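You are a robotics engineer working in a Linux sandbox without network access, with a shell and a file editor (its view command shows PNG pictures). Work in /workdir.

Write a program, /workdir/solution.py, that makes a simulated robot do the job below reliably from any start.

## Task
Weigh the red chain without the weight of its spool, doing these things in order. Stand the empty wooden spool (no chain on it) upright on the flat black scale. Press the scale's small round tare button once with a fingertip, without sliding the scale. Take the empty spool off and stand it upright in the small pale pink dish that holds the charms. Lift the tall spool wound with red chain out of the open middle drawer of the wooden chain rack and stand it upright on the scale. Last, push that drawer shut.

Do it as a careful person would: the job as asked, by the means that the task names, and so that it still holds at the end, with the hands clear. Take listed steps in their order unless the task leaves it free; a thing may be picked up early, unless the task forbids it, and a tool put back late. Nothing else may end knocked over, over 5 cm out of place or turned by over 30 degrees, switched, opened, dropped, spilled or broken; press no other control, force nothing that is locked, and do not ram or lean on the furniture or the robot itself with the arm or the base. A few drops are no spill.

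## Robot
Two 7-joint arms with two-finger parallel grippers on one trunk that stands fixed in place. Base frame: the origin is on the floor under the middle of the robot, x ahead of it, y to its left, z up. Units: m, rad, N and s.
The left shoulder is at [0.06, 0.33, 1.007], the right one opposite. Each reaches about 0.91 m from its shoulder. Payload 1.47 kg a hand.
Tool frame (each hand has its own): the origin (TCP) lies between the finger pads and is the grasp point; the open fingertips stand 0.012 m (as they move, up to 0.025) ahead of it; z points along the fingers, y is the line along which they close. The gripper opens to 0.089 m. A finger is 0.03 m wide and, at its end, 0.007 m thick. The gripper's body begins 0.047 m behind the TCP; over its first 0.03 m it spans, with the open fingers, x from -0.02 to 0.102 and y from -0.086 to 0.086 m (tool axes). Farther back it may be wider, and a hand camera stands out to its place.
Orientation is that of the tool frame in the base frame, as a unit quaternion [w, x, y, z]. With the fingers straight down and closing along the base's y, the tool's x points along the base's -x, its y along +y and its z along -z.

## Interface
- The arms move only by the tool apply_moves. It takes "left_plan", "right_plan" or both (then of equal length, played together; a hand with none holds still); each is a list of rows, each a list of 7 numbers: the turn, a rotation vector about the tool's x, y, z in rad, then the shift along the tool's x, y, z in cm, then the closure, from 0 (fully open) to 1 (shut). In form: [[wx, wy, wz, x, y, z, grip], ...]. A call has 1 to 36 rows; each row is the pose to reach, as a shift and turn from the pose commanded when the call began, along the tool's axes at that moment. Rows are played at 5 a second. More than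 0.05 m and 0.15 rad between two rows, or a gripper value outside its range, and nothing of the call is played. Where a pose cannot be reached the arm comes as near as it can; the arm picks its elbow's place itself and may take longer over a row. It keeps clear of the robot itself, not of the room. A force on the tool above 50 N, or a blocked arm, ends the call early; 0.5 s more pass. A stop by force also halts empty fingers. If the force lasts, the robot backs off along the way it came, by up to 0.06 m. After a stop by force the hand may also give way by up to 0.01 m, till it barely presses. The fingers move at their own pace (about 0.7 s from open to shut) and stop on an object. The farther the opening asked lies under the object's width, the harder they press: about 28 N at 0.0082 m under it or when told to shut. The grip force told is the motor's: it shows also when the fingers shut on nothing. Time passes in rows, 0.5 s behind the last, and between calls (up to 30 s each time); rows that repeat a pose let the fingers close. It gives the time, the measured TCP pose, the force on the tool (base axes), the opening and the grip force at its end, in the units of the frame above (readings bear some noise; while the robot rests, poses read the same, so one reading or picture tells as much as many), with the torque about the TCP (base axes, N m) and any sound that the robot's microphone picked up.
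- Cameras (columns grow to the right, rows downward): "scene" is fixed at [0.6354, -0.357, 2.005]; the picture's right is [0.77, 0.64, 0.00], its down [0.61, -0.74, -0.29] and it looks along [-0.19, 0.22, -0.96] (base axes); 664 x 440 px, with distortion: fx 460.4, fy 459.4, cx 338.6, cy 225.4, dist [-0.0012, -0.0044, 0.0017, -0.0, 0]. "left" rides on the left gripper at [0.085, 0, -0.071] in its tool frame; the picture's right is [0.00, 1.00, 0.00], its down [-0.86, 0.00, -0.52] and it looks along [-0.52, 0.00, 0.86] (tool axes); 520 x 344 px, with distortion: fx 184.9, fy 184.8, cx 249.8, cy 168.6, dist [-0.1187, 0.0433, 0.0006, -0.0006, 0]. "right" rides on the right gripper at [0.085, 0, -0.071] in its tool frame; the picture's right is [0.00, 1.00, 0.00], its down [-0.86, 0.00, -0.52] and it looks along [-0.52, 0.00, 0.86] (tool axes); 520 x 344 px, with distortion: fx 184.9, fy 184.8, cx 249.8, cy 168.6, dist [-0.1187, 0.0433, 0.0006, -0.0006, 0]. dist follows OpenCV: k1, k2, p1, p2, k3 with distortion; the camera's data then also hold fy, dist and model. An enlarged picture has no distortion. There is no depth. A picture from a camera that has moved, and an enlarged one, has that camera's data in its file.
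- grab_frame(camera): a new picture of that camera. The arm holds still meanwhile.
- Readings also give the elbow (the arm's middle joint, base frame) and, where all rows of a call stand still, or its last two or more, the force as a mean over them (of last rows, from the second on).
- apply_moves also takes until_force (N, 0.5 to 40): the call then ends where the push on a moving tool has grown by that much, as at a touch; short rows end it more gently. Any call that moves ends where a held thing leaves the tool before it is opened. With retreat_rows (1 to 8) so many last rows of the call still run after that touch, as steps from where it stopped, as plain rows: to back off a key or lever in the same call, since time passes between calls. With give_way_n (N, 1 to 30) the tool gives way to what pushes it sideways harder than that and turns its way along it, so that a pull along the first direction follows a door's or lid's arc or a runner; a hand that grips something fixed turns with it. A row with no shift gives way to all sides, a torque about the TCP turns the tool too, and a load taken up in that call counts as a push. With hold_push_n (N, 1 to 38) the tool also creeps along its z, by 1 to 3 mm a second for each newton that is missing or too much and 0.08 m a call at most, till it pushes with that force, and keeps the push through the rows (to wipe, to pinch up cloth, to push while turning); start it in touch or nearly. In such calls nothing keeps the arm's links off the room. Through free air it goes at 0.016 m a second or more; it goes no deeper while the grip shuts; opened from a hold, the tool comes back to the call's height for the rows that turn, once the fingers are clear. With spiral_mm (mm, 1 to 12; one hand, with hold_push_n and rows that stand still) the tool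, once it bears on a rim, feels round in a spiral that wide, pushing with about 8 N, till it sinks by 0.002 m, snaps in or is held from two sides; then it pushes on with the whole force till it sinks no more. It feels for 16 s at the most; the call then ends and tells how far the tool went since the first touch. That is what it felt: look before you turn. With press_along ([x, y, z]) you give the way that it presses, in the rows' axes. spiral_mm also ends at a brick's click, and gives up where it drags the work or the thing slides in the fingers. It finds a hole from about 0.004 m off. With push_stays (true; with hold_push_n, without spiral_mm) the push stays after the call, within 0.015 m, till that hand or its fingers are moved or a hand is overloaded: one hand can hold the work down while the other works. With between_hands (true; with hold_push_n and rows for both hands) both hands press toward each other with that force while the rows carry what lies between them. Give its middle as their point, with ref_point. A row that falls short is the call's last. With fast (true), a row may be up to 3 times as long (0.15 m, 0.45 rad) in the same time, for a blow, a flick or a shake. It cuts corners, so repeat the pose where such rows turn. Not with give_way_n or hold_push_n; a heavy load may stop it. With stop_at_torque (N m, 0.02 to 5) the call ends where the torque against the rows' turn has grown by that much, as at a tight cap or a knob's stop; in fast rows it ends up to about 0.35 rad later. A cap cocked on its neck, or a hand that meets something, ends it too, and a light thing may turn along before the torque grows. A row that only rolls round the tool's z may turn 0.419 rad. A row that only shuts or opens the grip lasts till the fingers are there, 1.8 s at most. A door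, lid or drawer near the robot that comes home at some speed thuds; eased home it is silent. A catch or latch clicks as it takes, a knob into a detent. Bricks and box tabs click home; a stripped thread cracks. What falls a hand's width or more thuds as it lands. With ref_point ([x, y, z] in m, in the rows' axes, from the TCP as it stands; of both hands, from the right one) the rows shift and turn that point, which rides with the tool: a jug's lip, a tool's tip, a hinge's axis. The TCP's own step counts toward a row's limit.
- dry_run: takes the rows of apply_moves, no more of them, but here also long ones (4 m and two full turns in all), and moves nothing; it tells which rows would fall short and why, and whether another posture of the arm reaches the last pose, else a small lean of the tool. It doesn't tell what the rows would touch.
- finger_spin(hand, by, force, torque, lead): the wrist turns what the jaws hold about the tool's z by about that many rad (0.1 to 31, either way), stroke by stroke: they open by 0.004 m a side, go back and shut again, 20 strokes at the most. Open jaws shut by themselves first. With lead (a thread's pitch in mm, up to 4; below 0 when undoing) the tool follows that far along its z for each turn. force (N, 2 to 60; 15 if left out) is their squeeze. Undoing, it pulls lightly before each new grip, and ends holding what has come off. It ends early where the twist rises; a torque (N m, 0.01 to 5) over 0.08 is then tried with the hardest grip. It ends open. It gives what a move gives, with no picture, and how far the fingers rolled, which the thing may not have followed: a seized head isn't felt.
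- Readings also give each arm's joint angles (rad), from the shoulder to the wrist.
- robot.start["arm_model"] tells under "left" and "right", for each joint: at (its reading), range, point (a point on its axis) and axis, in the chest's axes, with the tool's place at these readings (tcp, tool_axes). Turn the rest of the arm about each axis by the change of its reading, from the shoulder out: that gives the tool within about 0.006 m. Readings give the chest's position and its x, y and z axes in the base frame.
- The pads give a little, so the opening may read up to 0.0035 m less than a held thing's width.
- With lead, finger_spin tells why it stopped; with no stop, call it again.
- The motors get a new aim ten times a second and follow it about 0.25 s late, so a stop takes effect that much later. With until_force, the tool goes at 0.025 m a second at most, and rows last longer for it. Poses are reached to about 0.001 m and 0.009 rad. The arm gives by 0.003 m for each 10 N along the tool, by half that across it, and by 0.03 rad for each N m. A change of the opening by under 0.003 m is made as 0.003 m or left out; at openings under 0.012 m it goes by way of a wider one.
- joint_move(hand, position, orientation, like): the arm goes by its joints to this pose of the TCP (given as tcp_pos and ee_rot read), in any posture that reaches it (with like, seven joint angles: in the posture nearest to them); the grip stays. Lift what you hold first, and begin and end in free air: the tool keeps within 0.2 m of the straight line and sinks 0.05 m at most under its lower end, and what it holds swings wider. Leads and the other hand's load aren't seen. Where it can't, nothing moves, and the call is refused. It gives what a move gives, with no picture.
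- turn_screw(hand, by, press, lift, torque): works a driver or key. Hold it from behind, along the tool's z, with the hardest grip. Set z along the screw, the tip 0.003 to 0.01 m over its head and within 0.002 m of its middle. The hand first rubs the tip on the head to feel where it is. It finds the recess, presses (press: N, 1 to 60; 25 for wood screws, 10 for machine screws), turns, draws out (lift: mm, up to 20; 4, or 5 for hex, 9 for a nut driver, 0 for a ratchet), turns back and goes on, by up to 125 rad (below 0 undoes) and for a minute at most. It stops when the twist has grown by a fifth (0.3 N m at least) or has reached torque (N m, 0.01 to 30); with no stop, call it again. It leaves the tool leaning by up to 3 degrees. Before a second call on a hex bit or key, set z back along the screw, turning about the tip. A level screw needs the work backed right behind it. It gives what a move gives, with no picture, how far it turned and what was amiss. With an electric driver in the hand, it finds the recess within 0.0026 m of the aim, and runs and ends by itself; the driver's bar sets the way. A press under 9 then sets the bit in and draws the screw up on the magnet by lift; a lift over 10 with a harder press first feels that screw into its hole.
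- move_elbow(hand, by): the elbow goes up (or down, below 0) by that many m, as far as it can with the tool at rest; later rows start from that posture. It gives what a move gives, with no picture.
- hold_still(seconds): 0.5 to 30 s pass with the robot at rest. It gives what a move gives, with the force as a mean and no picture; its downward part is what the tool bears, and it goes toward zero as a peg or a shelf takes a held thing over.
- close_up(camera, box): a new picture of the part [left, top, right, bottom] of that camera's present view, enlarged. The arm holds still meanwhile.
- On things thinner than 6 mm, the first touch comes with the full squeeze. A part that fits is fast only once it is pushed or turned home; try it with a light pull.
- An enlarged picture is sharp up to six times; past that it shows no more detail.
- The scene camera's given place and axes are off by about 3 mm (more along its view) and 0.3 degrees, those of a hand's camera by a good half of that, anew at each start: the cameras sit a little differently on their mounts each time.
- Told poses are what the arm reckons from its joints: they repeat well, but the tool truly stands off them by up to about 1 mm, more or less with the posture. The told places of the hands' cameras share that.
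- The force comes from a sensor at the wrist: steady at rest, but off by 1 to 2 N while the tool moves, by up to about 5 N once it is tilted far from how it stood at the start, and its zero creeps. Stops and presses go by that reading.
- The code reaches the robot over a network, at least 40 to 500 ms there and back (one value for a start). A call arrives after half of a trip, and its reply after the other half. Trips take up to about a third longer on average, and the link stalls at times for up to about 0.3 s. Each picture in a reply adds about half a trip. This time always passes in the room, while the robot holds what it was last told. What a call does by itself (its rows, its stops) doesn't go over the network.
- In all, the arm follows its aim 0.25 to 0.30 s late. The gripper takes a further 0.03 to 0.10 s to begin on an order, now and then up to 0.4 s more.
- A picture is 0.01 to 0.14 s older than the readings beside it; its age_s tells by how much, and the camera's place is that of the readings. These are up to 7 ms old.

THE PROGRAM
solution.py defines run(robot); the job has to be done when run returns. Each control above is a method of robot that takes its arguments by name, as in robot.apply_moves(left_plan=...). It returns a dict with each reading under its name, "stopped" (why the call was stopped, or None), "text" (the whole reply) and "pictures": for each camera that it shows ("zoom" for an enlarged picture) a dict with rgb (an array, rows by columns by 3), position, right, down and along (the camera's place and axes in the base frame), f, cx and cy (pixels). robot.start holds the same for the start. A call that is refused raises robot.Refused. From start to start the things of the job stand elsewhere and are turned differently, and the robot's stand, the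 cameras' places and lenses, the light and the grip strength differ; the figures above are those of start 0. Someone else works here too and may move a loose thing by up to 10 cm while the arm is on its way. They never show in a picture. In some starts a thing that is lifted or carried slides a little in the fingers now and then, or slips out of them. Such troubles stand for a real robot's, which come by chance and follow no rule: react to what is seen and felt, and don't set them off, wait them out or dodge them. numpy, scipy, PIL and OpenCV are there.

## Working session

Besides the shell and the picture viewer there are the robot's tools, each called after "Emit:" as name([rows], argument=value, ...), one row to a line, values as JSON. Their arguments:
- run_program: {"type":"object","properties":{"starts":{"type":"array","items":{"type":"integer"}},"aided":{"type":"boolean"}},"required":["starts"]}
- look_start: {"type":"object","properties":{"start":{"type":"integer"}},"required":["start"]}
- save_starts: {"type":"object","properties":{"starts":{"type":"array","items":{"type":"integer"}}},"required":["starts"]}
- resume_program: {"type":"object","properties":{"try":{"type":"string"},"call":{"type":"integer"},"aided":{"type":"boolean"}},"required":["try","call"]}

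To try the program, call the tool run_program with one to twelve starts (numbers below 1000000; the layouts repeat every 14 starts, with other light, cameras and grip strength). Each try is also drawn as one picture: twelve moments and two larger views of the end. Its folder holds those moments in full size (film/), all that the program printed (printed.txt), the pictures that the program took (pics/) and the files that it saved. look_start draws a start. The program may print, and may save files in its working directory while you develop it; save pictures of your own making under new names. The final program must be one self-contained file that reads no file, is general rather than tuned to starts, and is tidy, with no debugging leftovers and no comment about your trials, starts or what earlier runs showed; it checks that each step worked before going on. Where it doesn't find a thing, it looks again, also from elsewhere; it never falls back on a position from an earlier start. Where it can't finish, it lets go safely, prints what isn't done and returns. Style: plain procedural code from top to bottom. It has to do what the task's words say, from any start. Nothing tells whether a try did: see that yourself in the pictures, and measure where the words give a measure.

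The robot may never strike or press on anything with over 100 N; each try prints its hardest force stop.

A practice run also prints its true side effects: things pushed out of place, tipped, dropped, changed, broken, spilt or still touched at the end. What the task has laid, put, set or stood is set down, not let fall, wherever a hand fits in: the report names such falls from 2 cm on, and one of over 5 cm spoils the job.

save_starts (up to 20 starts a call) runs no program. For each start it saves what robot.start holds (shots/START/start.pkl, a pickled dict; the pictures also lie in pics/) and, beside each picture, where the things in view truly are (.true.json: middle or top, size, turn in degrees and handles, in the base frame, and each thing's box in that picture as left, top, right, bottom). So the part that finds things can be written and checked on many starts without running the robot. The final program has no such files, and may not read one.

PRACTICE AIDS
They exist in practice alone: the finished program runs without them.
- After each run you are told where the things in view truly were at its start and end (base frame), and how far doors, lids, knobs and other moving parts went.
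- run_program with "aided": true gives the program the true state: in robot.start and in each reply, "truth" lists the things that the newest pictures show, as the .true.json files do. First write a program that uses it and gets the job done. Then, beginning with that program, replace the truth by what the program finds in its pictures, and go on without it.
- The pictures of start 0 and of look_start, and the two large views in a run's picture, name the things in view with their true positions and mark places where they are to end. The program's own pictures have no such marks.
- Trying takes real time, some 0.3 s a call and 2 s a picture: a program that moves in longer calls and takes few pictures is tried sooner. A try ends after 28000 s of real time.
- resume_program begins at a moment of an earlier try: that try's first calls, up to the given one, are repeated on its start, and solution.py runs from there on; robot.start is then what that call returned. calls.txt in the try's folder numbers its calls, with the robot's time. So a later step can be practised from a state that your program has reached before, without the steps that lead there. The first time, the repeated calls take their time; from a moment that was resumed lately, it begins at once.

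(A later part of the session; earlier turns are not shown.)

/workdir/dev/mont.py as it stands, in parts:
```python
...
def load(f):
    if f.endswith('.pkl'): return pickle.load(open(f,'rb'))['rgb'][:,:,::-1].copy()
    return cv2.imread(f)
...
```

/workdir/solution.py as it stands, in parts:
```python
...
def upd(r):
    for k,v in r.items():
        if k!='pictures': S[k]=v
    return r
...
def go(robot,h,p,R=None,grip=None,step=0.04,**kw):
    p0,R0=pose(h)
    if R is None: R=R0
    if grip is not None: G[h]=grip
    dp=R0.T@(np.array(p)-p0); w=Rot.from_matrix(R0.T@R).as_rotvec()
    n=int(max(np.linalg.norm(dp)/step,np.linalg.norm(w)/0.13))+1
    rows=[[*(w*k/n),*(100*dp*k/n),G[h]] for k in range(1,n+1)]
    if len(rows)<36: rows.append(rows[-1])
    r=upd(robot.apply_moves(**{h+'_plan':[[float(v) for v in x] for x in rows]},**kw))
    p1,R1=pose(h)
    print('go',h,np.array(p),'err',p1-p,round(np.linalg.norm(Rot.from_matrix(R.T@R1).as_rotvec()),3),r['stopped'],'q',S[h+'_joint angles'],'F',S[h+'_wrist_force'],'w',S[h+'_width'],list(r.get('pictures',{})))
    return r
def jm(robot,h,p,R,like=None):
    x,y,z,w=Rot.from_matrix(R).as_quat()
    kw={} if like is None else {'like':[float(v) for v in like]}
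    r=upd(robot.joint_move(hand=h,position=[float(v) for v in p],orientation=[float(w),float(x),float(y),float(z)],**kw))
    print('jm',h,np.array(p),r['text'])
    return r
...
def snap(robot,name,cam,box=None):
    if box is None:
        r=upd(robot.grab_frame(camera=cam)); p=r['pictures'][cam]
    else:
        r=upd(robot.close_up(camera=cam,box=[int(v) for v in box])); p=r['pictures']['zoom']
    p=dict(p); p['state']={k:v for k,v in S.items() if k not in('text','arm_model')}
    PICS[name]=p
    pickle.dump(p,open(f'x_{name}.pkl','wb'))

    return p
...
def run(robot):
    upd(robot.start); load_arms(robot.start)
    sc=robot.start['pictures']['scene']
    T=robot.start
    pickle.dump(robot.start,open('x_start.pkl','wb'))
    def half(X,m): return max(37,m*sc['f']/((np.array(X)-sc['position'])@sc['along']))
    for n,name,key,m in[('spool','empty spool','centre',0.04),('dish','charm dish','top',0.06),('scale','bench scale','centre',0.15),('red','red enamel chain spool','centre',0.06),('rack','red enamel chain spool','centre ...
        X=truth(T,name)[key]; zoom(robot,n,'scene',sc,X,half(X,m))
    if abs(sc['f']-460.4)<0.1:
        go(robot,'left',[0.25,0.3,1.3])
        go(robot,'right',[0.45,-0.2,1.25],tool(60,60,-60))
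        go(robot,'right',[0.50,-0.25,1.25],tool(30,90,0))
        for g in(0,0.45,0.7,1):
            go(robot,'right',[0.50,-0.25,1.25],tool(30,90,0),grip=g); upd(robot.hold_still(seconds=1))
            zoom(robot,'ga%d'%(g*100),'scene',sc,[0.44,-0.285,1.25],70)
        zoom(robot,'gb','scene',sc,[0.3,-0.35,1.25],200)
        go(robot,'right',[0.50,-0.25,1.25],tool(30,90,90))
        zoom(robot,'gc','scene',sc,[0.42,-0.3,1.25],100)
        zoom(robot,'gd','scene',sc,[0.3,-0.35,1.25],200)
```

View /workdir/tmp/a.png

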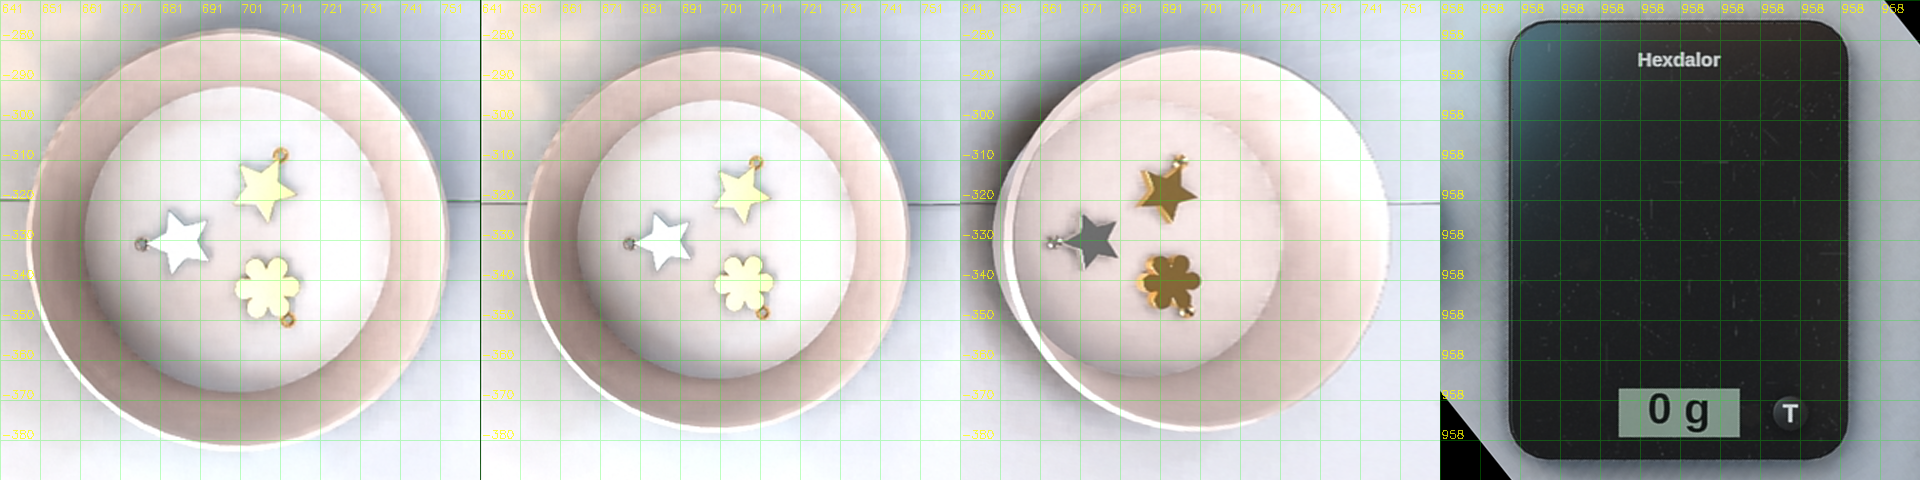

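```bash
cd /workdir; mkdir -p src; cat > src/a_head.py <<'E'
"""Tare the scale with the empty spool, then put the spool of red chain on it.

Lengths are in metres and angles in radians, in the robot's base frame.
A hand's pose is [x, y, z, heading, tilt]: the jaws close along a level line,
and the fingers lean from straight down toward the heading by the tilt, with
the hand's camera on top.
"""
import cv2
import numpy as np
from scipy.spatial.transform import Rotation

HANDS = ("left", "right")
DEG = np.pi / 180
UP = np.array([0.0, 0.0, 1.0])

# Sizes of the things and of the furniture.
BENCH_Z = 0.94
CLUTTER_Z = BENCH_Z + 0.045         # the small things on the bench stay under this
SPOOL_R, SPOOL_H, BORE_R = 0.0135, 0.043, 0.0035
DISH_R, DISH_Z = 0.048, BENCH_Z + 0.022
DISH_FLOOR_R, DISH_FLOOR_Z = 0.038, BENCH_Z + 0.004
CHARM_H = 0.002
SCALE_Z = BENCH_Z + 0.018
SCALE_HALF, SCALE_CORNER = (0.085, 0.11), 0.021
PAN_AT, DISPLAY_AT, BUTTON_AT = (0.0, 0.018), (0.0, -0.086), (0.056, -0.086)
DISPLAY_HALF = (0.030, 0.012)
BUTTON_R, BUTTON_Z = 0.009, SCALE_Z + 0.003

# The rack's frame lies at the front foot of its right side: x runs the way
# that the drawers shut, y along them. Solids: x0, x1, y0, y1, z0, z1, slant.
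TRAY_Z = BENCH_Z + 0.14
DRAWER_TRAVEL = 0.125
DRAWER_POST = (-0.076, 0.028, BENCH_Z + 0.2)   # bare wood beside the hanging chains
DRAWER_SOLIDS = [(-0.094, -0.056, 0.02, 0.397, 0.115, 0.242, 0.22),
                 (-0.06, 0.072, 0.011, 0.406, 0.13, 0.198, 0.0)]
RACK_SOLIDS = [(-0.004, 0.26, 0.0, 0.417, 0.0, 0.375, 0.265),
               (-0.05, 0.4, 0.43, 0.8, 0.0, 0.6, 0.0),
               (-0.6, 0.4, 0.53, 0.8, 0.0, 1.0, 0.0)]

# The gripper, in tool axes.
FULL_WIDTH = 0.0887
STRADDLE = 0.048                    # opening for a spool that stands free
DRAWER_STRADDLE = 0.039             # fits between the pegs of the drawer
FLANGE_AT = np.array([0.0, 0.0, -0.001])         # where a free spool's top is held
DRAWER_FLANGE_AT = np.array([-0.005, 0.0, 0.007])
DRAWER_TILT = 20 * DEG              # clears the drawer's front and the drawer above
FINGERTIP = np.array([-0.015, 0.0, 0.023])       # the lower edge of the shut fingers
FINGER_BALLS = np.array([(0.007, 0.005, 0.015, 0.011), (-0.007, 0.005, 0.015, 0.011),
                         (0.0, 0.007, -0.006, 0.016), (0.0, 0.012, -0.032, 0.018),
                         (0.0, 0.037, -0.055, 0.018)])
HAND_BALLS = np.array([(0.003, y, z, 0.036) for y in (-0.025, 0.025) for z in (-0.075, -0.105, -0.135)]
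                      + [(0.0, 0.0, z, 0.048) for z in (-0.17, -0.21, -0.25)]
                      + [(-0.04, 0.0, -0.105, 0.027), (0.06, 0.0, -0.11, 0.015), (0.092, 0.0, -0.083, 0.021)])
LINK_R = 0.06

# The way out of the drawer: back, up and tilt, from the grasp on.
WAY_OUT = [(0.0, 0.0, DRAWER_TILT), (0.0, 0.04, DRAWER_TILT), (0.0, 0.075, 32 * DEG),
           (0.005, 0.115, 42 * DEG), (0.11, 0.125, 45 * DEG)]

arms = {}       # each arm's joints, from robot.start
now = {}        # the newest readings
closure = {}    # what each gripper was last told
found = {}      # where the things were last seen
held = {}       # the hand that holds a spool, and how


class Stuck(Exception):
    """A step of the job can't be done."""

E
cat > src/b_geom.py <<'E'

# ---------------------------------------------------------------- geometry

def wrap(angle):
    return (angle + np.pi) % (2 * np.pi) - np.pi


def level(heading):
    """The level unit vector of a heading."""
    return np.stack([np.cos(heading), np.sin(heading), np.zeros_like(heading)], -1)


def on(thing, local, z=0.0):
    """The base-frame point at height z for a point given in a thing's own frame."""
    return (np.array([thing[0], thing[1], z])
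            + local[0] * level(thing[2]) + local[1] * level(thing[2] + np.pi / 2))


def gap(a, b):
    """The level distance between points."""
    return np.linalg.norm(np.asarray(a)[..., :2] - np.asarray(b)[..., :2], axis=-1)


def tool_axes(pose):
    """The rotation matrices of poses."""
    ahead, tilt = level(pose[..., 3]), pose[..., 4:5]
    x = ahead * np.cos(tilt) + UP * np.sin(tilt)
    z = ahead * np.sin(tilt) - UP * np.cos(tilt)
    return np.stack([x, np.cross(z, x), z], -1)


def pose_for(point, tool_point, heading, tilt):
    """The poses that bring a point of the tool to a point of the room."""
    heading, tilt = np.broadcast_arrays(heading, tilt)
    pose = np.stack([0 * tilt, 0 * tilt, 0 * tilt, heading, tilt], -1)
    pose[..., :3] = point - tool_axes(pose) @ tool_point
    return pose


def shifted(pose, back=0.0, up=0.0):
    """The pose drawn back against its heading and raised."""
    pose = np.array(pose)
    pose[..., :3] += up * UP - back * level(pose[..., 3])
    return pose


def hover(pose):
    """The pose from which a hand looks at its work and goes in."""
    return shifted(pose, 0.03, 0.06)

E
cat > src/c_plan.py <<'E'

# ---------------------------------------------------------------- the arms' reach

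def load_arms(start):
    chest = np.array(start["chest position"])
    for hand in HANDS:
        model = start["arm_model"][hand]
        axis = np.array(model["axis"])
        arms[hand] = dict(at=np.array(model["at"]), range=np.array(model["range"]),
                          point=np.array(model["point"]) + chest, tcp=np.array(model["tcp"]) + chest,
                          axis=axis / np.linalg.norm(axis, axis=1, keepdims=True),
                          tool=Rotation.from_matrix(np.transpose(model["tool_axes"])).as_matrix())


def bearing(hand, point):
    """The heading from a hand's shoulder to points."""
    away = np.asarray(point)[..., :2] - arms[hand]["point"][0, :2]
    return np.arctan2(away[..., 1], away[..., 0])


def forward(hand, q):
    """TCP, tool axes, joint points and joint axes for rows of joint angles."""
    arm = arms[hand]
    turn, shift = np.tile(np.eye(3), (len(q), 1, 1)), np.zeros((len(q), 3))
    points, axes = [], []
    for point, axis, angle in zip(arm["point"], arm["axis"], (q - arm["at"]).T):
        points.append(turn @ point + shift)
        axes.append(turn @ axis)
        skew, angle = np.cross(np.eye(3), axis), angle[:, None, None]
        turn = turn @ (np.eye(3) + np.sin(angle) * skew + (1 - np.cos(angle)) * (skew @ skew))
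        shift = points[-1] - turn @ point
    return turn @ arm["tcp"] + shift, turn @ arm["tool"], np.stack(points, 1), np.stack(axes, 1)


def follow(hand, q, poses, rounds):
    """The joint angles near q that reach the poses, and by how much each misses."""
    goal, limits = tool_axes(poses), arms[hand]["range"]
    for left in range(rounds, -1, -1):
        tcp, tool, points, axes = forward(hand, q)
        twist = Rotation.from_matrix(goal @ tool.transpose(0, 2, 1)).as_rotvec()
        error = np.hstack([poses[:, :3] - tcp, 0.3 * twist])
        if not left:
            return q, np.linalg.norm(error, axis=1)
        rates = np.concatenate([np.cross(axes, tcp[:, None] - points), 0.3 * axes], 2)
        weights = np.linalg.solve(rates.transpose(0, 2, 1) @ rates + 2e-4 * np.eye(6), error[..., None])
        step = (rates @ weights)[..., 0]
        step /= np.maximum(1, np.abs(step).max(1, keepdims=True) / 0.3)
        q = np.clip(q + step, limits[:, 0] + 0.01, limits[:, 1] - 0.01)


def easy_posture(hand, poses):
    """Joint angles for poses with the elbow up, and whether each pose is reached so."""
    sign, toward = np.sign(arms[hand]["axis"][0, 2]), bearing(hand, poses)
    q = np.tile([0.0, 0.1, 0.0, 1.6, 0.0, 1.5, 0.0], (len(poses), 1))
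    q[:, 0], q[:, 6] = sign * toward, sign * wrap(toward - poses[:, 3])
    q[:, 5] -= poses[:, 4]
    q, miss = follow(hand, q, poses, 14)
    return q, (miss < 0.001) & (q[:, 3] > 0.62) & (q[:, 3] < 2.85) & (np.abs(q[:, 6]) < 2.8)


def balls(hand, q, width):
    """Centres and radii of balls that cover the gripper, what it holds, and the arm."""
    tcp, tool, points, _ = forward(hand, q)
    finger = FINGER_BALLS + (0, width / 2, 0, 0)
    local = [finger, finger * (1, -1, 1, 1), HAND_BALLS]
    if held.get("hand") == hand:
        local.append([(*(held["top"] - held["axis"] * depth), 0.015) for depth in (0.01, SPOOL_H - 0.012)])
    local = np.vstack(local)
    links = [points[:, a] + share * (points[:, b] - points[:, a])
             for a, b in ((0, 2), (3, 4)) for share in (0, 0.2, 0.4, 0.6, 0.8, 1)]
    centres = np.hstack([tcp[:, None] + local[:, :3] @ tool.transpose(0, 2, 1), np.stack(links, 1)])
    return centres, np.append(local[:, 3], [LINK_R] * len(links))


def solid_distance(points, frame, solid):
    """The distance from points to a slanted box that is given in a thing's frame."""
    x0, x1, y0, y1, z0, z1, slant = solid
    local = points - (frame[0], frame[1], BENCH_Z)
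    z = local[..., 2]
    x, y = local @ level(frame[2]) - slant * (z - z0), local @ level(frame[2] + np.pi / 2)
    out = np.stack([np.maximum(x0 - x, x - x1), np.maximum(y0 - y, y - y1), np.maximum(z0 - z, z - z1)])
    return np.linalg.norm(np.maximum(out, 0), axis=0) + np.minimum(out.max(0), 0)


def rack_solids():
    rack = found["rack"]
    drawer = (*on(rack, (found["pushed"], 0))[:2], rack[2])
    return [(rack, solid) for solid in RACK_SOLIDS] + [(drawer, solid) for solid in DRAWER_SOLIDS]


def room(hand, q, width, solids, other_arm=False):
    """The free room round the arm in each posture."""
    centres, radii = balls(hand, q, width)
    free = np.min([solid_distance(centres, frame, solid) for frame, solid in solids], axis=0)
    if other_arm:
        other = other_hand(hand)
        theirs, their_radii = balls(other, np.array([now[other + "_joint angles"]]), now[other + "_width"])
        for centre, radius in zip(theirs[0], their_radii):
            free = np.minimum(free, np.linalg.norm(centres - centre, axis=-1) - radius - 0.02)
    return (free - radii).min(1)


def other_hand(hand):
    return HANDS[hand == "left"]


def strain(hand, stages, width, solids):
    """How awkward each choice is, given its pose at every stage; infinite where it can't be done."""
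    cost = 0.15 * np.abs(wrap(stages[0][:, 3] - bearing(hand, stages[0])))
    for poses in stages:
        q, reached = easy_posture(hand, poses)
        free = room(hand, q, width, solids)
        cost = cost + np.maximum(1.0 - q[:, 3], 0) * 2 + np.maximum(0.04 - free, 0) * 20
        cost[~reached | (free < 0.012)] = np.inf
    return cost


def grid(*values):
    """Every combination of the values, as flat arrays."""
    return [column.ravel() for column in np.meshgrid(*values, indexing="ij")]


def plan_route(hand, goal):
    """Poses that lead a hand to the goal, clear of the room and of the other arm."""
    start = hand_pose(hand)
    goal = np.array(goal)
    goal[3] = bearing(hand, goal) + wrap(goal[3] - bearing(hand, goal))
    q_start, q_goal = np.array([now[hand + "_joint angles"]]), easy_posture(hand, goal[None])[0]
    width = now[hand + "_width"]
    solids = rack_solids() + [((0, 0, 0.0), (-2, 2, -2, 2, -1, CLUTTER_Z - BENCH_Z - 0.015, 0))]
    for name in ("empty", "red"):
        if name in found and name != held.get("name"):
            top = found[name]["top"]
            solids.append(((top[0], top[1], 0.0), (-0.014, 0.014, -0.014, 0.014, 0, top[2] - BENCH_Z, 0)))
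    needed = min(0.03, room(hand, np.vstack([q_start, q_goal]), width, solids, True).min() - 0.004)
    straight = np.linspace(start, goal, 4)
    shoulder = arms[hand]["point"][0]
    random = np.random.default_rng(0)
    for count, spread in ((1, 0), (60, 0.4), (120, 1.0), (240, 1.0)):
        corners = np.tile(straight, (count, 1, 1))
        if spread:
            via = corners[:, 1:3]
            via[...] = np.stack([start, goal]) + random.uniform(0, 0.5, (count, 2, 1)) * [goal - start, start - goal]
            via[..., :2] += random.uniform(-0.1, 0.6 * spread, (count, 2, 1)) * (shoulder[:2] - via[..., :2])
            via[..., :3] += random.uniform((-0.12, -0.12, 0), (0.12, 0.12, 0.25), (count, 2, 3)) * spread
            if held.get("hand") != hand:
                via[..., 4] += random.uniform(-0.2, 0.5, (count, 2)) * spread
        paths = np.concatenate([np.linspace(corners[:, k], corners[:, k + 1], 15)[1:] for k in range(3)])
        q, alive, effort = np.repeat(q_start, count, 0), np.arange(count), np.zeros(count)
        for poses in paths:
            reached, miss = follow(hand, q, poses[alive], 3)
            effort[alive] += np.linalg.norm(reached - q, axis=1)
            fine = ((miss < 0.003) & (reached[:, 3] > min(0.55, q_start[0, 3]) - 0.03) & (reached[:, 3] < 2.9)
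                    & (room(hand, reached, width, solids, True) > needed))
            q, alive = reached[fine], alive[fine]
            if not len(alive):
                break
        if len(alive):
            effort = effort[alive] + 2 * np.linalg.norm(q - q_goal, axis=1)
            return corners[alive[np.argmin(effort)], 1:]
    return None

E
cat > src/d_move.py <<'E'

# ---------------------------------------------------------------- moving

def note(reply):
    now.update({key: value for key, value in reply.items() if key != "pictures"})
    return reply


def hand_frame(hand):
    w, x, y, z = now[hand + "_ee_rot"]
    return np.array(now[hand + "_tcp_pos"]), Rotation.from_quat([x, y, z, w]).as_matrix()


def hand_pose(hand):
    """A hand's pose, with the heading counted the way that the wrist is wound."""
    tcp, tool = hand_frame(hand)
    heading = np.arctan2(tool[0, 1], -tool[1, 1])
    wound = bearing(hand, tcp) - np.sign(arms[hand]["axis"][0, 2]) * now[hand + "_joint angles"][6]
    return np.array([*tcp, wound + wrap(heading - wound), np.arctan2(tool[2, 0], -tool[2, 2])])


def play(robot, hand, poses, **options):
    """One call with a row for each pose. Tells why it was stopped, or None."""
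    tcp, tool = hand_frame(hand)
    poses = np.array(poses)
    turns = Rotation.from_matrix(tool.T @ tool_axes(poses)).as_rotvec()
    rows = np.column_stack([turns, 100 * (poses[:, :3] - tcp) @ tool, np.full(len(poses), closure[hand])])
    return note(robot.apply_moves(**{hand + "_plan": rows.tolist()}, **options))["stopped"]


def steps(start, corners, stride):
    """Poses along straight legs from the start through the corners, a stride apart at most."""
    poses = []
    for corner in corners:
        corner = np.array(corner)
        turn = np.linalg.norm(corner[3:] - start[3:])
        count = int(max(np.linalg.norm(corner[:3] - start[:3]) / stride, turn / 0.12)) + 1
        poses += list(np.linspace(start, corner, count + 1)[1:])
        start = corner
    return poses


def move(robot, hand, corners, stride=0.015, wound=False, **options):
    """Move a hand along straight legs. Tells why it was stopped, or None."""
    start, corners = hand_pose(hand), np.array(corners)
    if not wound:
        corners[:, 3] = start[3] + wrap(corners[:, 3] - start[3])
    poses = steps(start, corners, stride)
    poses.append(poses[-1])
    for part in np.array_split(poses, (len(poses) + 23) // 24):
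        stopped = play(robot, hand, part, **options)
        if stopped:
            return stopped
    return None


def arrived(hand, pose, within=0.004):
    tcp, tool = hand_frame(hand)
    return np.linalg.norm(tcp - pose[:3]) < within and np.trace(tool.T @ tool_axes(pose)) > 2.998


def set_width(robot, hand, width):
    closure[hand] = float(np.clip(1 - width / FULL_WIDTH, 0, 1))
    note(robot.apply_moves(**{hand + "_plan": [[0.0] * 6 + [closure[hand]]] * 3}))


def travel(robot, hand, goal):
    """Bring a hand to a pose through free air. Tells False if it lost its spool on the way."""
    for _ in range(4):
        route = plan_route(hand, goal)
        if route is None:
            raise Stuck(f"the {hand} hand finds no free way")
        laden = held.get("hand") == hand
        move(robot, hand, route, stride=0.025 if laden else 0.04, wound=True)
        if laden and not holding(hand):
            return False
        if arrived(hand, goal):
            return True
    raise Stuck(f"the {hand} hand doesn't get to its place")


def holding(hand):
    return 0.008 < now[hand + "_width"] < 2 * SPOOL_R + 0.005


def park(robot, hand):
    """Draw a hand back beside its shoulder, out of the other's way and out of the picture."""
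    shoulder = arms[hand]["point"][0]
    side = np.sign(shoulder[1])
    outward, tilt = grid(side * np.array([-10, 5, 20, 35]) * DEG, np.array([10, 25]) * DEG)
    poses = pose_for(shoulder + 0.27 * level(outward) + 0.24 * UP, np.zeros(3), outward, tilt)
    cost = strain(hand, [poses], FULL_WIDTH, rack_solids()) - side * outward
    if np.isfinite(cost.min()) and not arrived(hand, poses[np.argmin(cost)], 0.02):
        travel(robot, hand, poses[np.argmin(cost)])

E
cat > dev/aided_job.py <<'E'

import pickle, time
TRUE={}
_note=note
def note(reply):
    for t in reply.get('truth',[]): TRUE[t['name']]=dict(t,t=reply.get('t'))
    return _note(reply)
_play=play
def play(robot,hand,poses,**o):
    s=_play(robot,hand,poses,**o)
    print('  %.1f'%now['t'],hand,len(poses),'to',np.round(poses[-1],3),'err',np.round(1000*(hand_frame(hand)[0]-poses[-1][:3]),1),'q',now[hand+'_joint angles'],'F',now[hand+'_wrist_force'],'w',now[hand+'_width'],now[hand+'_grasp_force'],s or '',[l for l in now['text'].split('\n') if 'sound' in l or 'reach' in l or 'hear' in l])
    return s
def proj(p,X):
    X=np.asarray(X,float); d=X-p['position']
    x=d@p['right']/(d@p['along']); y=d@p['down']/(d@p['along'])
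    if 'dist' in p and p['dist'] is not None:
        k1,k2,p1,p2,k3=p['dist']; r=x*x+y*y; s=1+k1*r+k2*r*r+k3*r**3
        x,y=x*s+2*p1*x*y+p2*(r+2*x*x),y*s+p1*(r+2*y*y)+2*p2*x*y
    return np.stack([p['f']*x+p['cx'],p.get('fy',p['f'])*y+p['cy']],-1)
N=[0]
def keep(p,name):
    N[0]+=1; p=dict(p); p['state']={k:v for k,v in now.items() if k not in('text','arm_model')}
    pickle.dump(p,open(f'x_{N[0]:02d}_{name}.pkl','wb'))
def look(robot,cam,name,X=None,m=0.04):
    p=note(robot.grab_frame(camera=cam))['pictures'][cam]; keep(p,name)
    if X is not None:
        H,W=p['rgb'].shape[:2]; half=min(H/2,max(H/12,m*p['f']/((np.array(X)-p['position'])@p['along']))); u,v=proj(p,X)
        u=np.clip(u,half*1.5,W-half*1.5); v=np.clip(v,half,H-half)
        keep(note(robot.close_up(camera=cam,box=[int(k) for k in(u-half*1.5,v-half,u+half*1.5,v+half)]))['pictures']['zoom'],name+'_z')
    old=dict(found); sync()
    for k in('scale','dish'):
        if gap(old[k],found[k])>0.003: print('MOVED',k,old[k],found[k])
    for k in('empty','red'):
        if k!=held.get('name') and gap(old[k]['top'],found[k]['top'])>0.003: print('MOVED',k,old[k],found[k])
NAME={'empty':'empty spool','red':'red enamel chain spool'}
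def sync():
    t=TRUE['bench scale']; found['scale']=np.array([*t['centre'][:2],t['yaw']*DEG])
    found['dish']=np.array([*TRUE['charm dish']['top'][:2],0.])
    for k,n in NAME.items(): t=TRUE[n]; found[k]=dict(top=np.array([*t['centre'][:2],t['foot_top_z'][0]+SPOOL_H]))
def report(name):
    t=TRUE[NAME[name]]
    s=''
    if held:
        tcp,tool=hand_frame(held['hand']); s=np.round(1000*(t['centre']-tcp)@tool,1)
    print('   TRUTH',name,t['centre'],'tilt',t['tilt'],t['foot_top_z'],'at',t['t'],'in tool',s)

def set_poses(hand,spots,fees,top,grasp_tilt):
    axis=UP@tool_axes(np.array([0,0,0,0,grasp_tilt]))
    spot,swing,lean=grid(np.arange(len(spots)),np.arange(-60,61,20)*DEG,np.array([0,5,10])*DEG)
    poses=pose_for(spots[spot]+np.outer(SPOOL_R*np.sin(lean),UP),top-SPOOL_H*axis,bearing(hand,spots[spot])+swing,grasp_tilt+lean)
    cost=strain(hand,[poses,hover(poses)],STRADDLE,rack_solids())+fees[spot]+lean*3
    return poses[np.argmin(cost)],cost.min()
def goal_spots(goal):
    if goal=='dish': return np.array([[*found['dish'][:2],DISH_FLOOR_Z+CHARM_H]]),np.zeros(1)
    if goal=='scale':
        r,a=grid([0.015,0.03],np.arange(8)*45*DEG); r=np.append(0,r);a=np.append(0,a)
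        return on(found['scale'],PAN_AT,SCALE_Z)+r[:,None]*level(a),r*20
    u,v=grid([-0.02,0.02],[-0.1,-0.13])
    return np.array([on(found['rack'],p,BENCH_Z) for p in zip(u,v)]),np.zeros(4)
def way_out(top):
    return np.array([pose_for(top+up*UP-back*level(found['rack'][2]),DRAWER_FLANGE_AT,found['rack'][2],tilt) for back,up,tilt in WAY_OUT])
def plan_carry(name,goal):
    top=found[name]['top']; best=(np.inf,None,None)
    for hand in HANDS:
        if top[2]>TRAY_Z:
            way=way_out(top)
            if easy_posture(hand,way)[1].all():
                c=set_poses(hand,*goal_spots(goal),DRAWER_FLANGE_AT,DRAWER_TILT)[1]+2*max(0,1-easy_posture(hand,way)[0][:,3].min())
                if c<best[0]: best=(c,hand,way[0])
            continue
        for tilt in np.arange(20,51,10)*DEG:
            poses=pose_for(top,FLANGE_AT,bearing(hand,top)+np.arange(-60,61,20)*DEG,tilt)
            cost=strain(hand,[poses,hover(poses)],STRADDLE,rack_solids())
            if not np.isfinite(cost.min()): continue
            c=cost.min()+abs(tilt-30*DEG)*0.5+set_poses(hand,*goal_spots(goal),FLANGE_AT,tilt)[1]
            if c<best[0]: best=(c,hand,poses[np.argmin(cost)])
    return best
def carry(robot,name,goal):
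    for attempt in range(4):
        t0=time.time()
        c,hand,grasp=plan_carry(name,goal); to=goal
        if hand is None: c,hand,grasp=plan_carry(name,'bench'); to='bench'
        print('CARRY',name,to,hand,round(c,2),np.round(grasp,3),round(time.time()-t0,1))
        park(robot,other_hand(hand))
        top=found[name]['top']; drawer=top[2]>TRAY_Z
        if drawer:
            set_width(robot,hand,DRAWER_STRADDLE); way=way_out(top)
            travel(robot,hand,way[-1]); look(robot,hand,'front'); move(robot,hand,way[-2:-1]); look(robot,hand,'red',top,0.05)
            move(robot,hand,way[2:0:-1]); look(robot,hand,'red2',top,0.03); report(name)
            move(robot,hand,way[:1],0.005,until_force=6)
        else:
            set_width(robot,hand,STRADDLE); travel(robot,hand,hover(grasp)); look(robot,hand,name,top)
            if gap(top,found[name]['top'])>0.003: continue
            move(robot,hand,[grasp],0.01); look(robot,hand,'open'); report(name)
        set_width(robot,hand,0)
        at=DRAWER_FLANGE_AT if drawer else FLANGE_AT
        held.update(hand=hand,name=name,top=at,axis=UP@tool_axes(grasp))
        look(robot,hand,'held',top,0.03); report(name)
        if drawer:
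            move(robot,hand,way[1:2],0.005); look(robot,hand,'lifted'); report(name); move(robot,hand,way[2:])
        else: move(robot,hand,[shifted(grasp,0,0.02),hover(grasp)],0.01)
        look(robot,hand,'lifted'); report(name)
        for k in range(3):
            pose,c=set_poses(hand,*goal_spots(to),at,grasp[4]); before=goal_spots(to)[0][0]
            print('SET',np.round(pose,3),c)
            ok=holding(hand) and travel(robot,hand,hover(pose))
            look(robot,hand,'over_'+to,before,0.06); report(name)
            if not ok or gap(before,goal_spots(to)[0][0])<0.003: break
        if not ok:
            print('LOST',now['text']); held.clear(); note(robot.hold_still(seconds=2)); look(robot,'scene','lost'); report(name)
            return False
        move(robot,hand,[shifted(pose,0,0.025),shifted(pose,0,0.008)],0.01)
        move(robot,hand,[shifted(pose,0,-0.006)],0.001,until_force=3)
        look(robot,hand,'down'); report(name)
        set_width(robot,hand,STRADDLE); held.clear()
        move(robot,hand,[shifted(pose,0.005,0.02),hover(pose)],0.01)
        look(robot,hand,'placed',before+SPOOL_H*UP); report(name)
        if to==goal: return True
def tare(robot):
    b=on(found['scale'],BUTTON_AT,BUTTON_Z); best=(np.inf,)
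    top=found['empty']['top']
    solids=rack_solids()+[((top[0],top[1],0.),(-.014,.014,-.014,.014,0,top[2]-BENCH_Z,0))]
    for hand in HANDS:
        swing,tilt=grid(np.arange(-60,61,20)*DEG,np.arange(20,51,5)*DEG)
        poses=pose_for(b,FINGERTIP,bearing(hand,b)+swing,tilt)
        cost=strain(hand,[poses,hover(poses)],0,solids)+abs(tilt-25*DEG)*0.5+0.3*gap(hand_frame(hand)[0],b)
        if cost.min()<best[0]: best=(cost.min(),hand,poses[np.argmin(cost)])
    c,hand,pose=best; print('TARE',hand,c,pose)
    park(robot,other_hand(hand)); set_width(robot,hand,FULL_WIDTH)
    travel(robot,hand,hover(pose)); look(robot,hand,'button',on(found['scale'],(0.02,-0.086),SCALE_Z),0.055)
    b=on(found['scale'],BUTTON_AT,BUTTON_Z); pose=pose_for(b,FINGERTIP,pose[3],pose[4])
    set_width(robot,hand,0)
    move(robot,hand,[shifted(pose,0,0.025),shifted(pose,0,0.006)],0.01)
    rows=steps(hand_pose(hand),[shifted(pose,0,-0.008)],0.001)
    rows+=[shifted(rows[-1],0,0.008),shifted(rows[-1],0,0.02)]
    play(robot,hand,rows,until_force=6,retreat_rows=2); print(now['text'])
    move(robot,hand,[hover(pose)],0.01); set_width(robot,hand,FULL_WIDTH)
    look(robot,hand,'tared',on(found['scale'],(0.02,-0.086),SCALE_Z),0.055)
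def shut(robot):
    rack=found['rack']; post=on(rack,DRAWER_POST,DRAWER_POST[2]); way=level(rack[2]); best=(np.inf,)
    tip=FINGERTIP*(-1,1,1)
    for hand in HANDS:
        swing,tilt=grid(np.arange(-30,31,10)*DEG,np.arange(50,86,5)*DEG)
        stages=[pose_for(post+way*d,tip,rack[2]+swing,tilt) for d in(-0.06,0.02,DRAWER_TRAVEL+0.01)]
        cost=strain(hand,stages[:1],0,rack_solids())+strain(hand,stages[1:],0,[(rack,s) for s in RACK_SOLIDS[1:]])+abs(swing)+abs(tilt-70*DEG)*0.3
        if cost.min()<best[0]: best=(cost.min(),hand,[s[np.argmin(cost)] for s in stages])
    c,hand,(a,b,e)=best; print('SHUT',hand,c,a)
    park(robot,other_hand(hand)); set_width(robot,hand,FULL_WIDTH); travel(robot,hand,a); look(robot,hand,'post',post,0.08)
    set_width(robot,hand,0)
    for d in(-0.01,0.02,0.06,0.10,0.115): move(robot,hand,[pose_for(post+way*d,tip,a[3],a[4])],0.01)
    move(robot,hand,[e],0.002,until_force=10); print(now['text'], (hand_frame(hand)[0]+hand_frame(hand)[1]@tip-post)@way)
    move(robot,hand,[pose_for(post+way*0.04,tip,a[3],a[4])]); found['pushed']=DRAWER_TRAVEL
    set_width(robot,hand,FULL_WIDTH); look(robot,hand,'shut',post+way*0.125,0.08)
    park(robot,hand); look(robot,'scene','end')
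def run(robot):
    note(robot.start); load_arms(robot.start); closure.update(left=0.,right=0.); sync()
    t=TRUE[NAME['red']]; a=(t['yaw']+90)*DEG
    found['rack']=np.array([*(np.array(t['centre'])-0.151*level(a+np.pi/2))[:2],a]); found['pushed']=0.
    if not carry(robot,'empty','scale'): return
    tare(robot)
    if not carry(robot,'empty','dish'): return
    if not carry(robot,'red','scale'): return
    shut(robot)
E
cat src/a_head.py src/b_geom.py src/c_plan.py src/d_move.py dev/aided_job.py > solution.py
cat > dev/fake.py <<'E'
# kinematic stand-in for the robot, to test the planning offline
import pickle,json,sys,numpy as np,time
from scipy.spatial.transform import Rotation
def truth(s):
    T={}
    for c in ['scene','left','right']:
        for t in json.load(open(f'/workdir/shots/{s}/pics/000_{c}.true.json'))['things']: T.setdefault(t['name'],t)
    return list(T.values())
def test(s):
    g={}; exec(open('/workdir/solution.py').read(),g)
    st=pickle.load(open(f'/workdir/shots/{s}/start.pkl','rb')); st['truth']=truth(s)
    class R:
        start=st
        def apply_moves(self,**k):
            h='left' if 'left_plan' in k else 'right'; tcp,tool=g['hand_frame'](h); q=np.array([g['now'][h+'_joint angles']])
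            for r in k[h+'_plan']:
                p=tcp+tool@np.array(r[3:6])/100; M=tool@Rotation.from_rotvec(r[:3]).as_matrix()
                pose=np.array([*p,np.arctan2(M[0,1],-M[1,1]),np.arctan2(M[2,0],-M[2,2])]); q,m=g['follow'](h,q,pose[None],5)
            p,M=[a[0] for a in g['forward'](h,q)[:2]]; x,y,z,w=Rotation.from_matrix(M).as_quat()
            return {h+'_tcp_pos':list(p),h+'_ee_rot':[w,x,y,z],h+'_joint angles':list(np.round(q[0],3)),h+'_width':max(0.026,0.0887*(1-r[6])),'stopped':None,'text':''}
    g['look']=lambda *a,**k:None; g['report']=lambda *a:None; g['play']=g['_play']
    sp=g['set_poses']; sw=g['set_width']
    def set_width(robot,hand,w):
        if w>0 and g['held']:
            tcp,tool=g['hand_frame'](hand); top=tcp+tool@g['held']['top']+[0,0,0.006]; g['found'][g['held']['name']]=dict(top=top)
        sw(robot,hand,w)
    g['set_width']=set_width
    t=time.time()
    try: g['run'](R())
    except g['Stuck'] as e: print('STUCK',e)
    print('== start',s,'took',round(time.time()-t,1))
for s in map(int,sys.argv[1:]): test(s)
E
python3 dev/fake.py 0 1 2 3 4 5 6 7 8 9 10 11 12 13 | grep -v '^ ' | grep -v '^$' | cut -c1-100
```

```text
CARRY empty scale right 0.0 [ 0.477 -0.414  0.982 -0.199  0.524] 0.4
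SET [ 0.685 -0.162  1.     0.262  0.524] 0.0
TARE right 0.04406616195673049 [ 0.7917105  -0.1033613   0.98818435  0.30036681  0.43633231]
CARRY empty dish right 0.0 [ 0.685 -0.162  1.     0.262  0.524] 0.2
SET [ 0.701 -0.33   0.988  0.     0.524] 0.0
CARRY red scale left 1.13 [0.598 0.152 1.131 0.    0.349] 0.1
SET [ 0.664 -0.16   1.011 -0.33   0.524] 1.1318978247366518
SHUT left 0.18972782132602634 [0.43325677 0.029      1.13377107 0.         1.22173048]
== start 0 took 3.7
CARRY empty scale right 0.0 [ 0.486 -0.643  0.982 -0.633  0.524] 0.4
SET [ 0.774 -0.361  1.    -0.044  0.524] 0.0
TARE right 0.03679271093176112 [ 0.77607713 -0.48016118  0.98818435 -0.20654279  0.43633231]
CARRY empty dish right 0.0 [ 0.774 -0.361  1.    -0.044  0.524] 0.2
SET [ 0.61  -0.653  0.988 -0.531  0.524] 0.0
CARRY red bench left 0.99 [0.648 0.052 1.131 0.    0.349] 0.1
SET [ 0.62  -0.226  0.993 -0.43   0.524] 0.8464035935232228
CARRY red scale right 0.0 [ 0.62  -0.226  0.984  0.184  0.524] 0.5
SET [ 0.774 -0.361  1.    -0.044  0.524] 0.0
SHUT right 0.1536869057538829 [ 0.48325677 -0.071       1.13377107  0.          1.22173048]
== start 1 took 5.0
CARRY empty scale right 0.0 [ 0.59  -0.421  0.982 -0.17   0.524] 0.4
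SET [ 0.715 -0.158  1.     0.256  0.524] 0.0
TARE right 0.03981556656399177 [ 0.79193481 -0.25055165  0.98818435  0.10797268  0.43633231]
CARRY empty dish right 0.0 [ 0.715 -0.158  1.     0.256  0.524] 0.2
SET [ 0.732 -0.433  0.988 -0.152  0.524] 0.0Traceback (most recent call last):
  File "/workdir/dev/fake.py", line 32, in <module>
    for s in map(int,sys.argv[1:]): test(s)
                                    ~~~~^^^
  File "/workdir/dev/fake.py", line 29, in test
    try: g['run'](R())
         ~~~~~~~~^^^^^
  File "<string>", line 538, in run
  File "<string>", line 459, in carry
    return _wrapfunc(a, 'round', decimals=decimals, out=out)
    return _wrapit(obj, method, *args, **kwds)
    result = getattr(arr, method)(*args, **kwds)
TypeError: unsupported operand type(s) for *: 'NoneType' and 'float'
```

```bash
cd /workdir; cat > tmp/t.py <<'E'
import pickle,sys
sys.argv=sys.argv[:1]
exec(open('dev/fake.py').read()); exec(open('solution.py').read())
st=pickle.load(open('shots/2/start.pkl','rb')); st['truth']=truth(2); note(st); load_arms(st); sync()
found['rack']=np.array([0.696,0.102-0.151,0]); found['pushed']=0
w=way_out(found['red']['top']); print(w); q,ok=easy_posture('left',w); print(q.round(2),ok, follow('left',q,w,1)[1]); print(follow('left',q,w,40))
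print(set_poses('left',*goal_spots('scale'),DRAWER_FLANGE_AT,DRAWER_TILT),set_poses('left',*goal_spots('bench'),DRAWER_FLANGE_AT,DRAWER_TILT))
E
python3 tmp/t.py
```

```text
[[0.69830432 0.102      1.13128795 0.         0.34906585]
 [0.69830432 0.102      1.17128795 0.         0.34906585]
 [0.69653081 0.102      1.20658593 0.         0.55850536]
 [0.69003181 0.102      1.24654767 0.         0.73303829]
 [0.58458579 0.102      1.25648528 0.         0.78539816]]
[[ 0.39  0.52  0.    0.97 -0.13  1.33  0.4 ]
 [ 0.39  0.66 -0.    0.61 -0.13  1.54  0.37]
 [ 0.41  0.39  0.    1.06 -0.23  1.19  0.44]
 [ 0.43  0.25 -0.    1.23 -0.34  1.    0.51]
 [ 0.5  -0.12  0.03  1.67 -0.45  0.93  0.68]] [ True False  True  True  True] [5.04392959e-16 3.74566865e-09 4.81471988e-16 1.24791377e-16
 2.53850315e-16]
(array([[ 3.86393931e-01,  5.23224580e-01,  5.66063752e-04,
         9.66563485e-01, -1.33657573e-01,  1.32866813e+00,
         3.97643957e-01],
       [ 3.91917385e-01,  6.64564289e-01, -4.26447854e-03,
         6.10358377e-01, -1.27565807e-01,  1.54200949e+00,
         3.71672011e-01],
       [ 4.10446668e-01,  3.85135537e-01,  2.56069077e-03,
         1.05651631e+00, -2.32070206e-01,  1.18934074e+00,
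         4.42766725e-01],
       [ 4.32081263e-01,  2.49636198e-01, -2.49859581e-03,
         1.23098670e+00, -3.36734238e-01,  1.00154760e+00,
         5.14946930e-01],
       [ 4.96391201e-01, -1.22010888e-01,  3.01971316e-02,
         1.67044603e+00, -4.54484948e-01,  9.32865335e-01,
         6.75394239e-01]]), array([3.21258422e-16, 3.68468949e-17, 4.92894127e-16, 1.46521951e-16,
       4.71639941e-16]))
(array([ 0.6785626 , -0.15622203,  1.01125316, -0.31424868,  0.52359878]), np.float64(2.042379374214742)) (array([ 0.67088393, -0.17477245,  0.99325316, -0.69058906,  0.52359878]), np.float64(0.8011240286428392))
```

```bash
cd /workdir; python3 - <<'E'
import re
p='src/a_head.py'; s=open(p).read()
s=s[:s.index('# The way out of the drawer')]+'''# The way of the spool's foot off its peg and out of the drawer: back, up and the tool's tilt.
WAY_OUT = [(0.0, 0.0, DRAWER_TILT), (0.0, 0.022, DRAWER_TILT), (0.0, 0.04, 24 * DEG),
           (-0.004, 0.078, 32 * DEG), (-0.004, 0.12, 41 * DEG), (0.1, 0.125, 42 * DEG)]

'''+s[s.index('arms = {}'):]
open(p,'w').write(s)
p='dev/aided_job.py'; s=open(p).read()
s=s.replace("pose_for(top+up*UP-back*level(found['rack'][2]),DRAWER_FLANGE_AT,","pose_for(top+(up-SPOOL_H)*UP-back*level(found['rack'][2]),DRAWER_FLANGE_AT-SPOOL_H*UP@tool_axes(np.array([0,0,0,0,DRAWER_TILT])),")
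s=s.replace("way[2:0:-1]","way[3:1:-1]").replace("move(robot,hand,way[:1],0.005,until_force=6)","move(robot,hand,way[1::-1],0.005,until_force=6)").replace("move(robot,hand,way[1:2],0.005); look(robot,hand,'lifted'); report(name); move(robot,hand,way[2:])","move(robot,hand,way[1:3],0.005); look(robot,hand,'lifted'); report(name); move(robot,hand,way[3:])")
open(p,'w').write(s)
E
cat src/a_head.py src/b_geom.py src/c_plan.py src/d_move.py dev/aided_job.py > solution.py
python3 dev/fake.py 2 3 4 5 6 7 8 9 10 11 12 13 | grep -v '^ ' | grep -v '^$' | grep -v 'SET' | cut -c1-70 | tr '\n' ' ' | sed 's/took [0-9.]*/&\n/g; s/\[[^]]*\]//g; s/\(\.[0-9][0-9]\)[0-9]*/\1/g'
```

```text
CARRY empty scale right 0.0  0.4 TARE right 0.03  0.2 CARRY red scale left 2.42  0.1 SHUT right 0.16  0.5 TARE right 0.05  0.2 CARRY red scale left 0.0  0.1 SHUT left 0.09  0.5 TARE right 0.54  0.2 CARRY red scale left 0.1  0.1 SHUT left 0.37  0.5 TARE right 0.03  0.2 CARRY red scale left 1.59  0.1 SHUT left 0.13  0.6 TARE left 0.03  0.2 CARRY red scale left 0.31  0.1 SHUT left 0.05  0.6 TARE left 0.02  0.2 CARRY red scale left 0.89  0.1 SHUT left 0.09  0.5 TARE left 0.13  0.2 CARRY red scale left 0.16  0.1 SHUT left 0.18  0.6 TARE left 0.28  0.2 CARRY red scale left 0.6  0.1 SHUT right 0.08  0.4 TARE left 0.71  0.2 CARRY red scale left 0.19  0.1 SHUT left 0.55  0.3 TARE right 0.05  0.2 CARRY red scale right 0.25  0.1 SHUT right 0.21  0.6 TARE right 0.03  0.2 CARRY red scale left 2.02  0.1 SHUT left 0.09  0.4 TARE right 0.03  0.2 CARRY red bench left 0.31  0.1 CARRY red scale right 0.0  0.6 SHUT right 0.17 [ 0.48 -0.02       1.13  0. == start 13 took 4.9
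 
```

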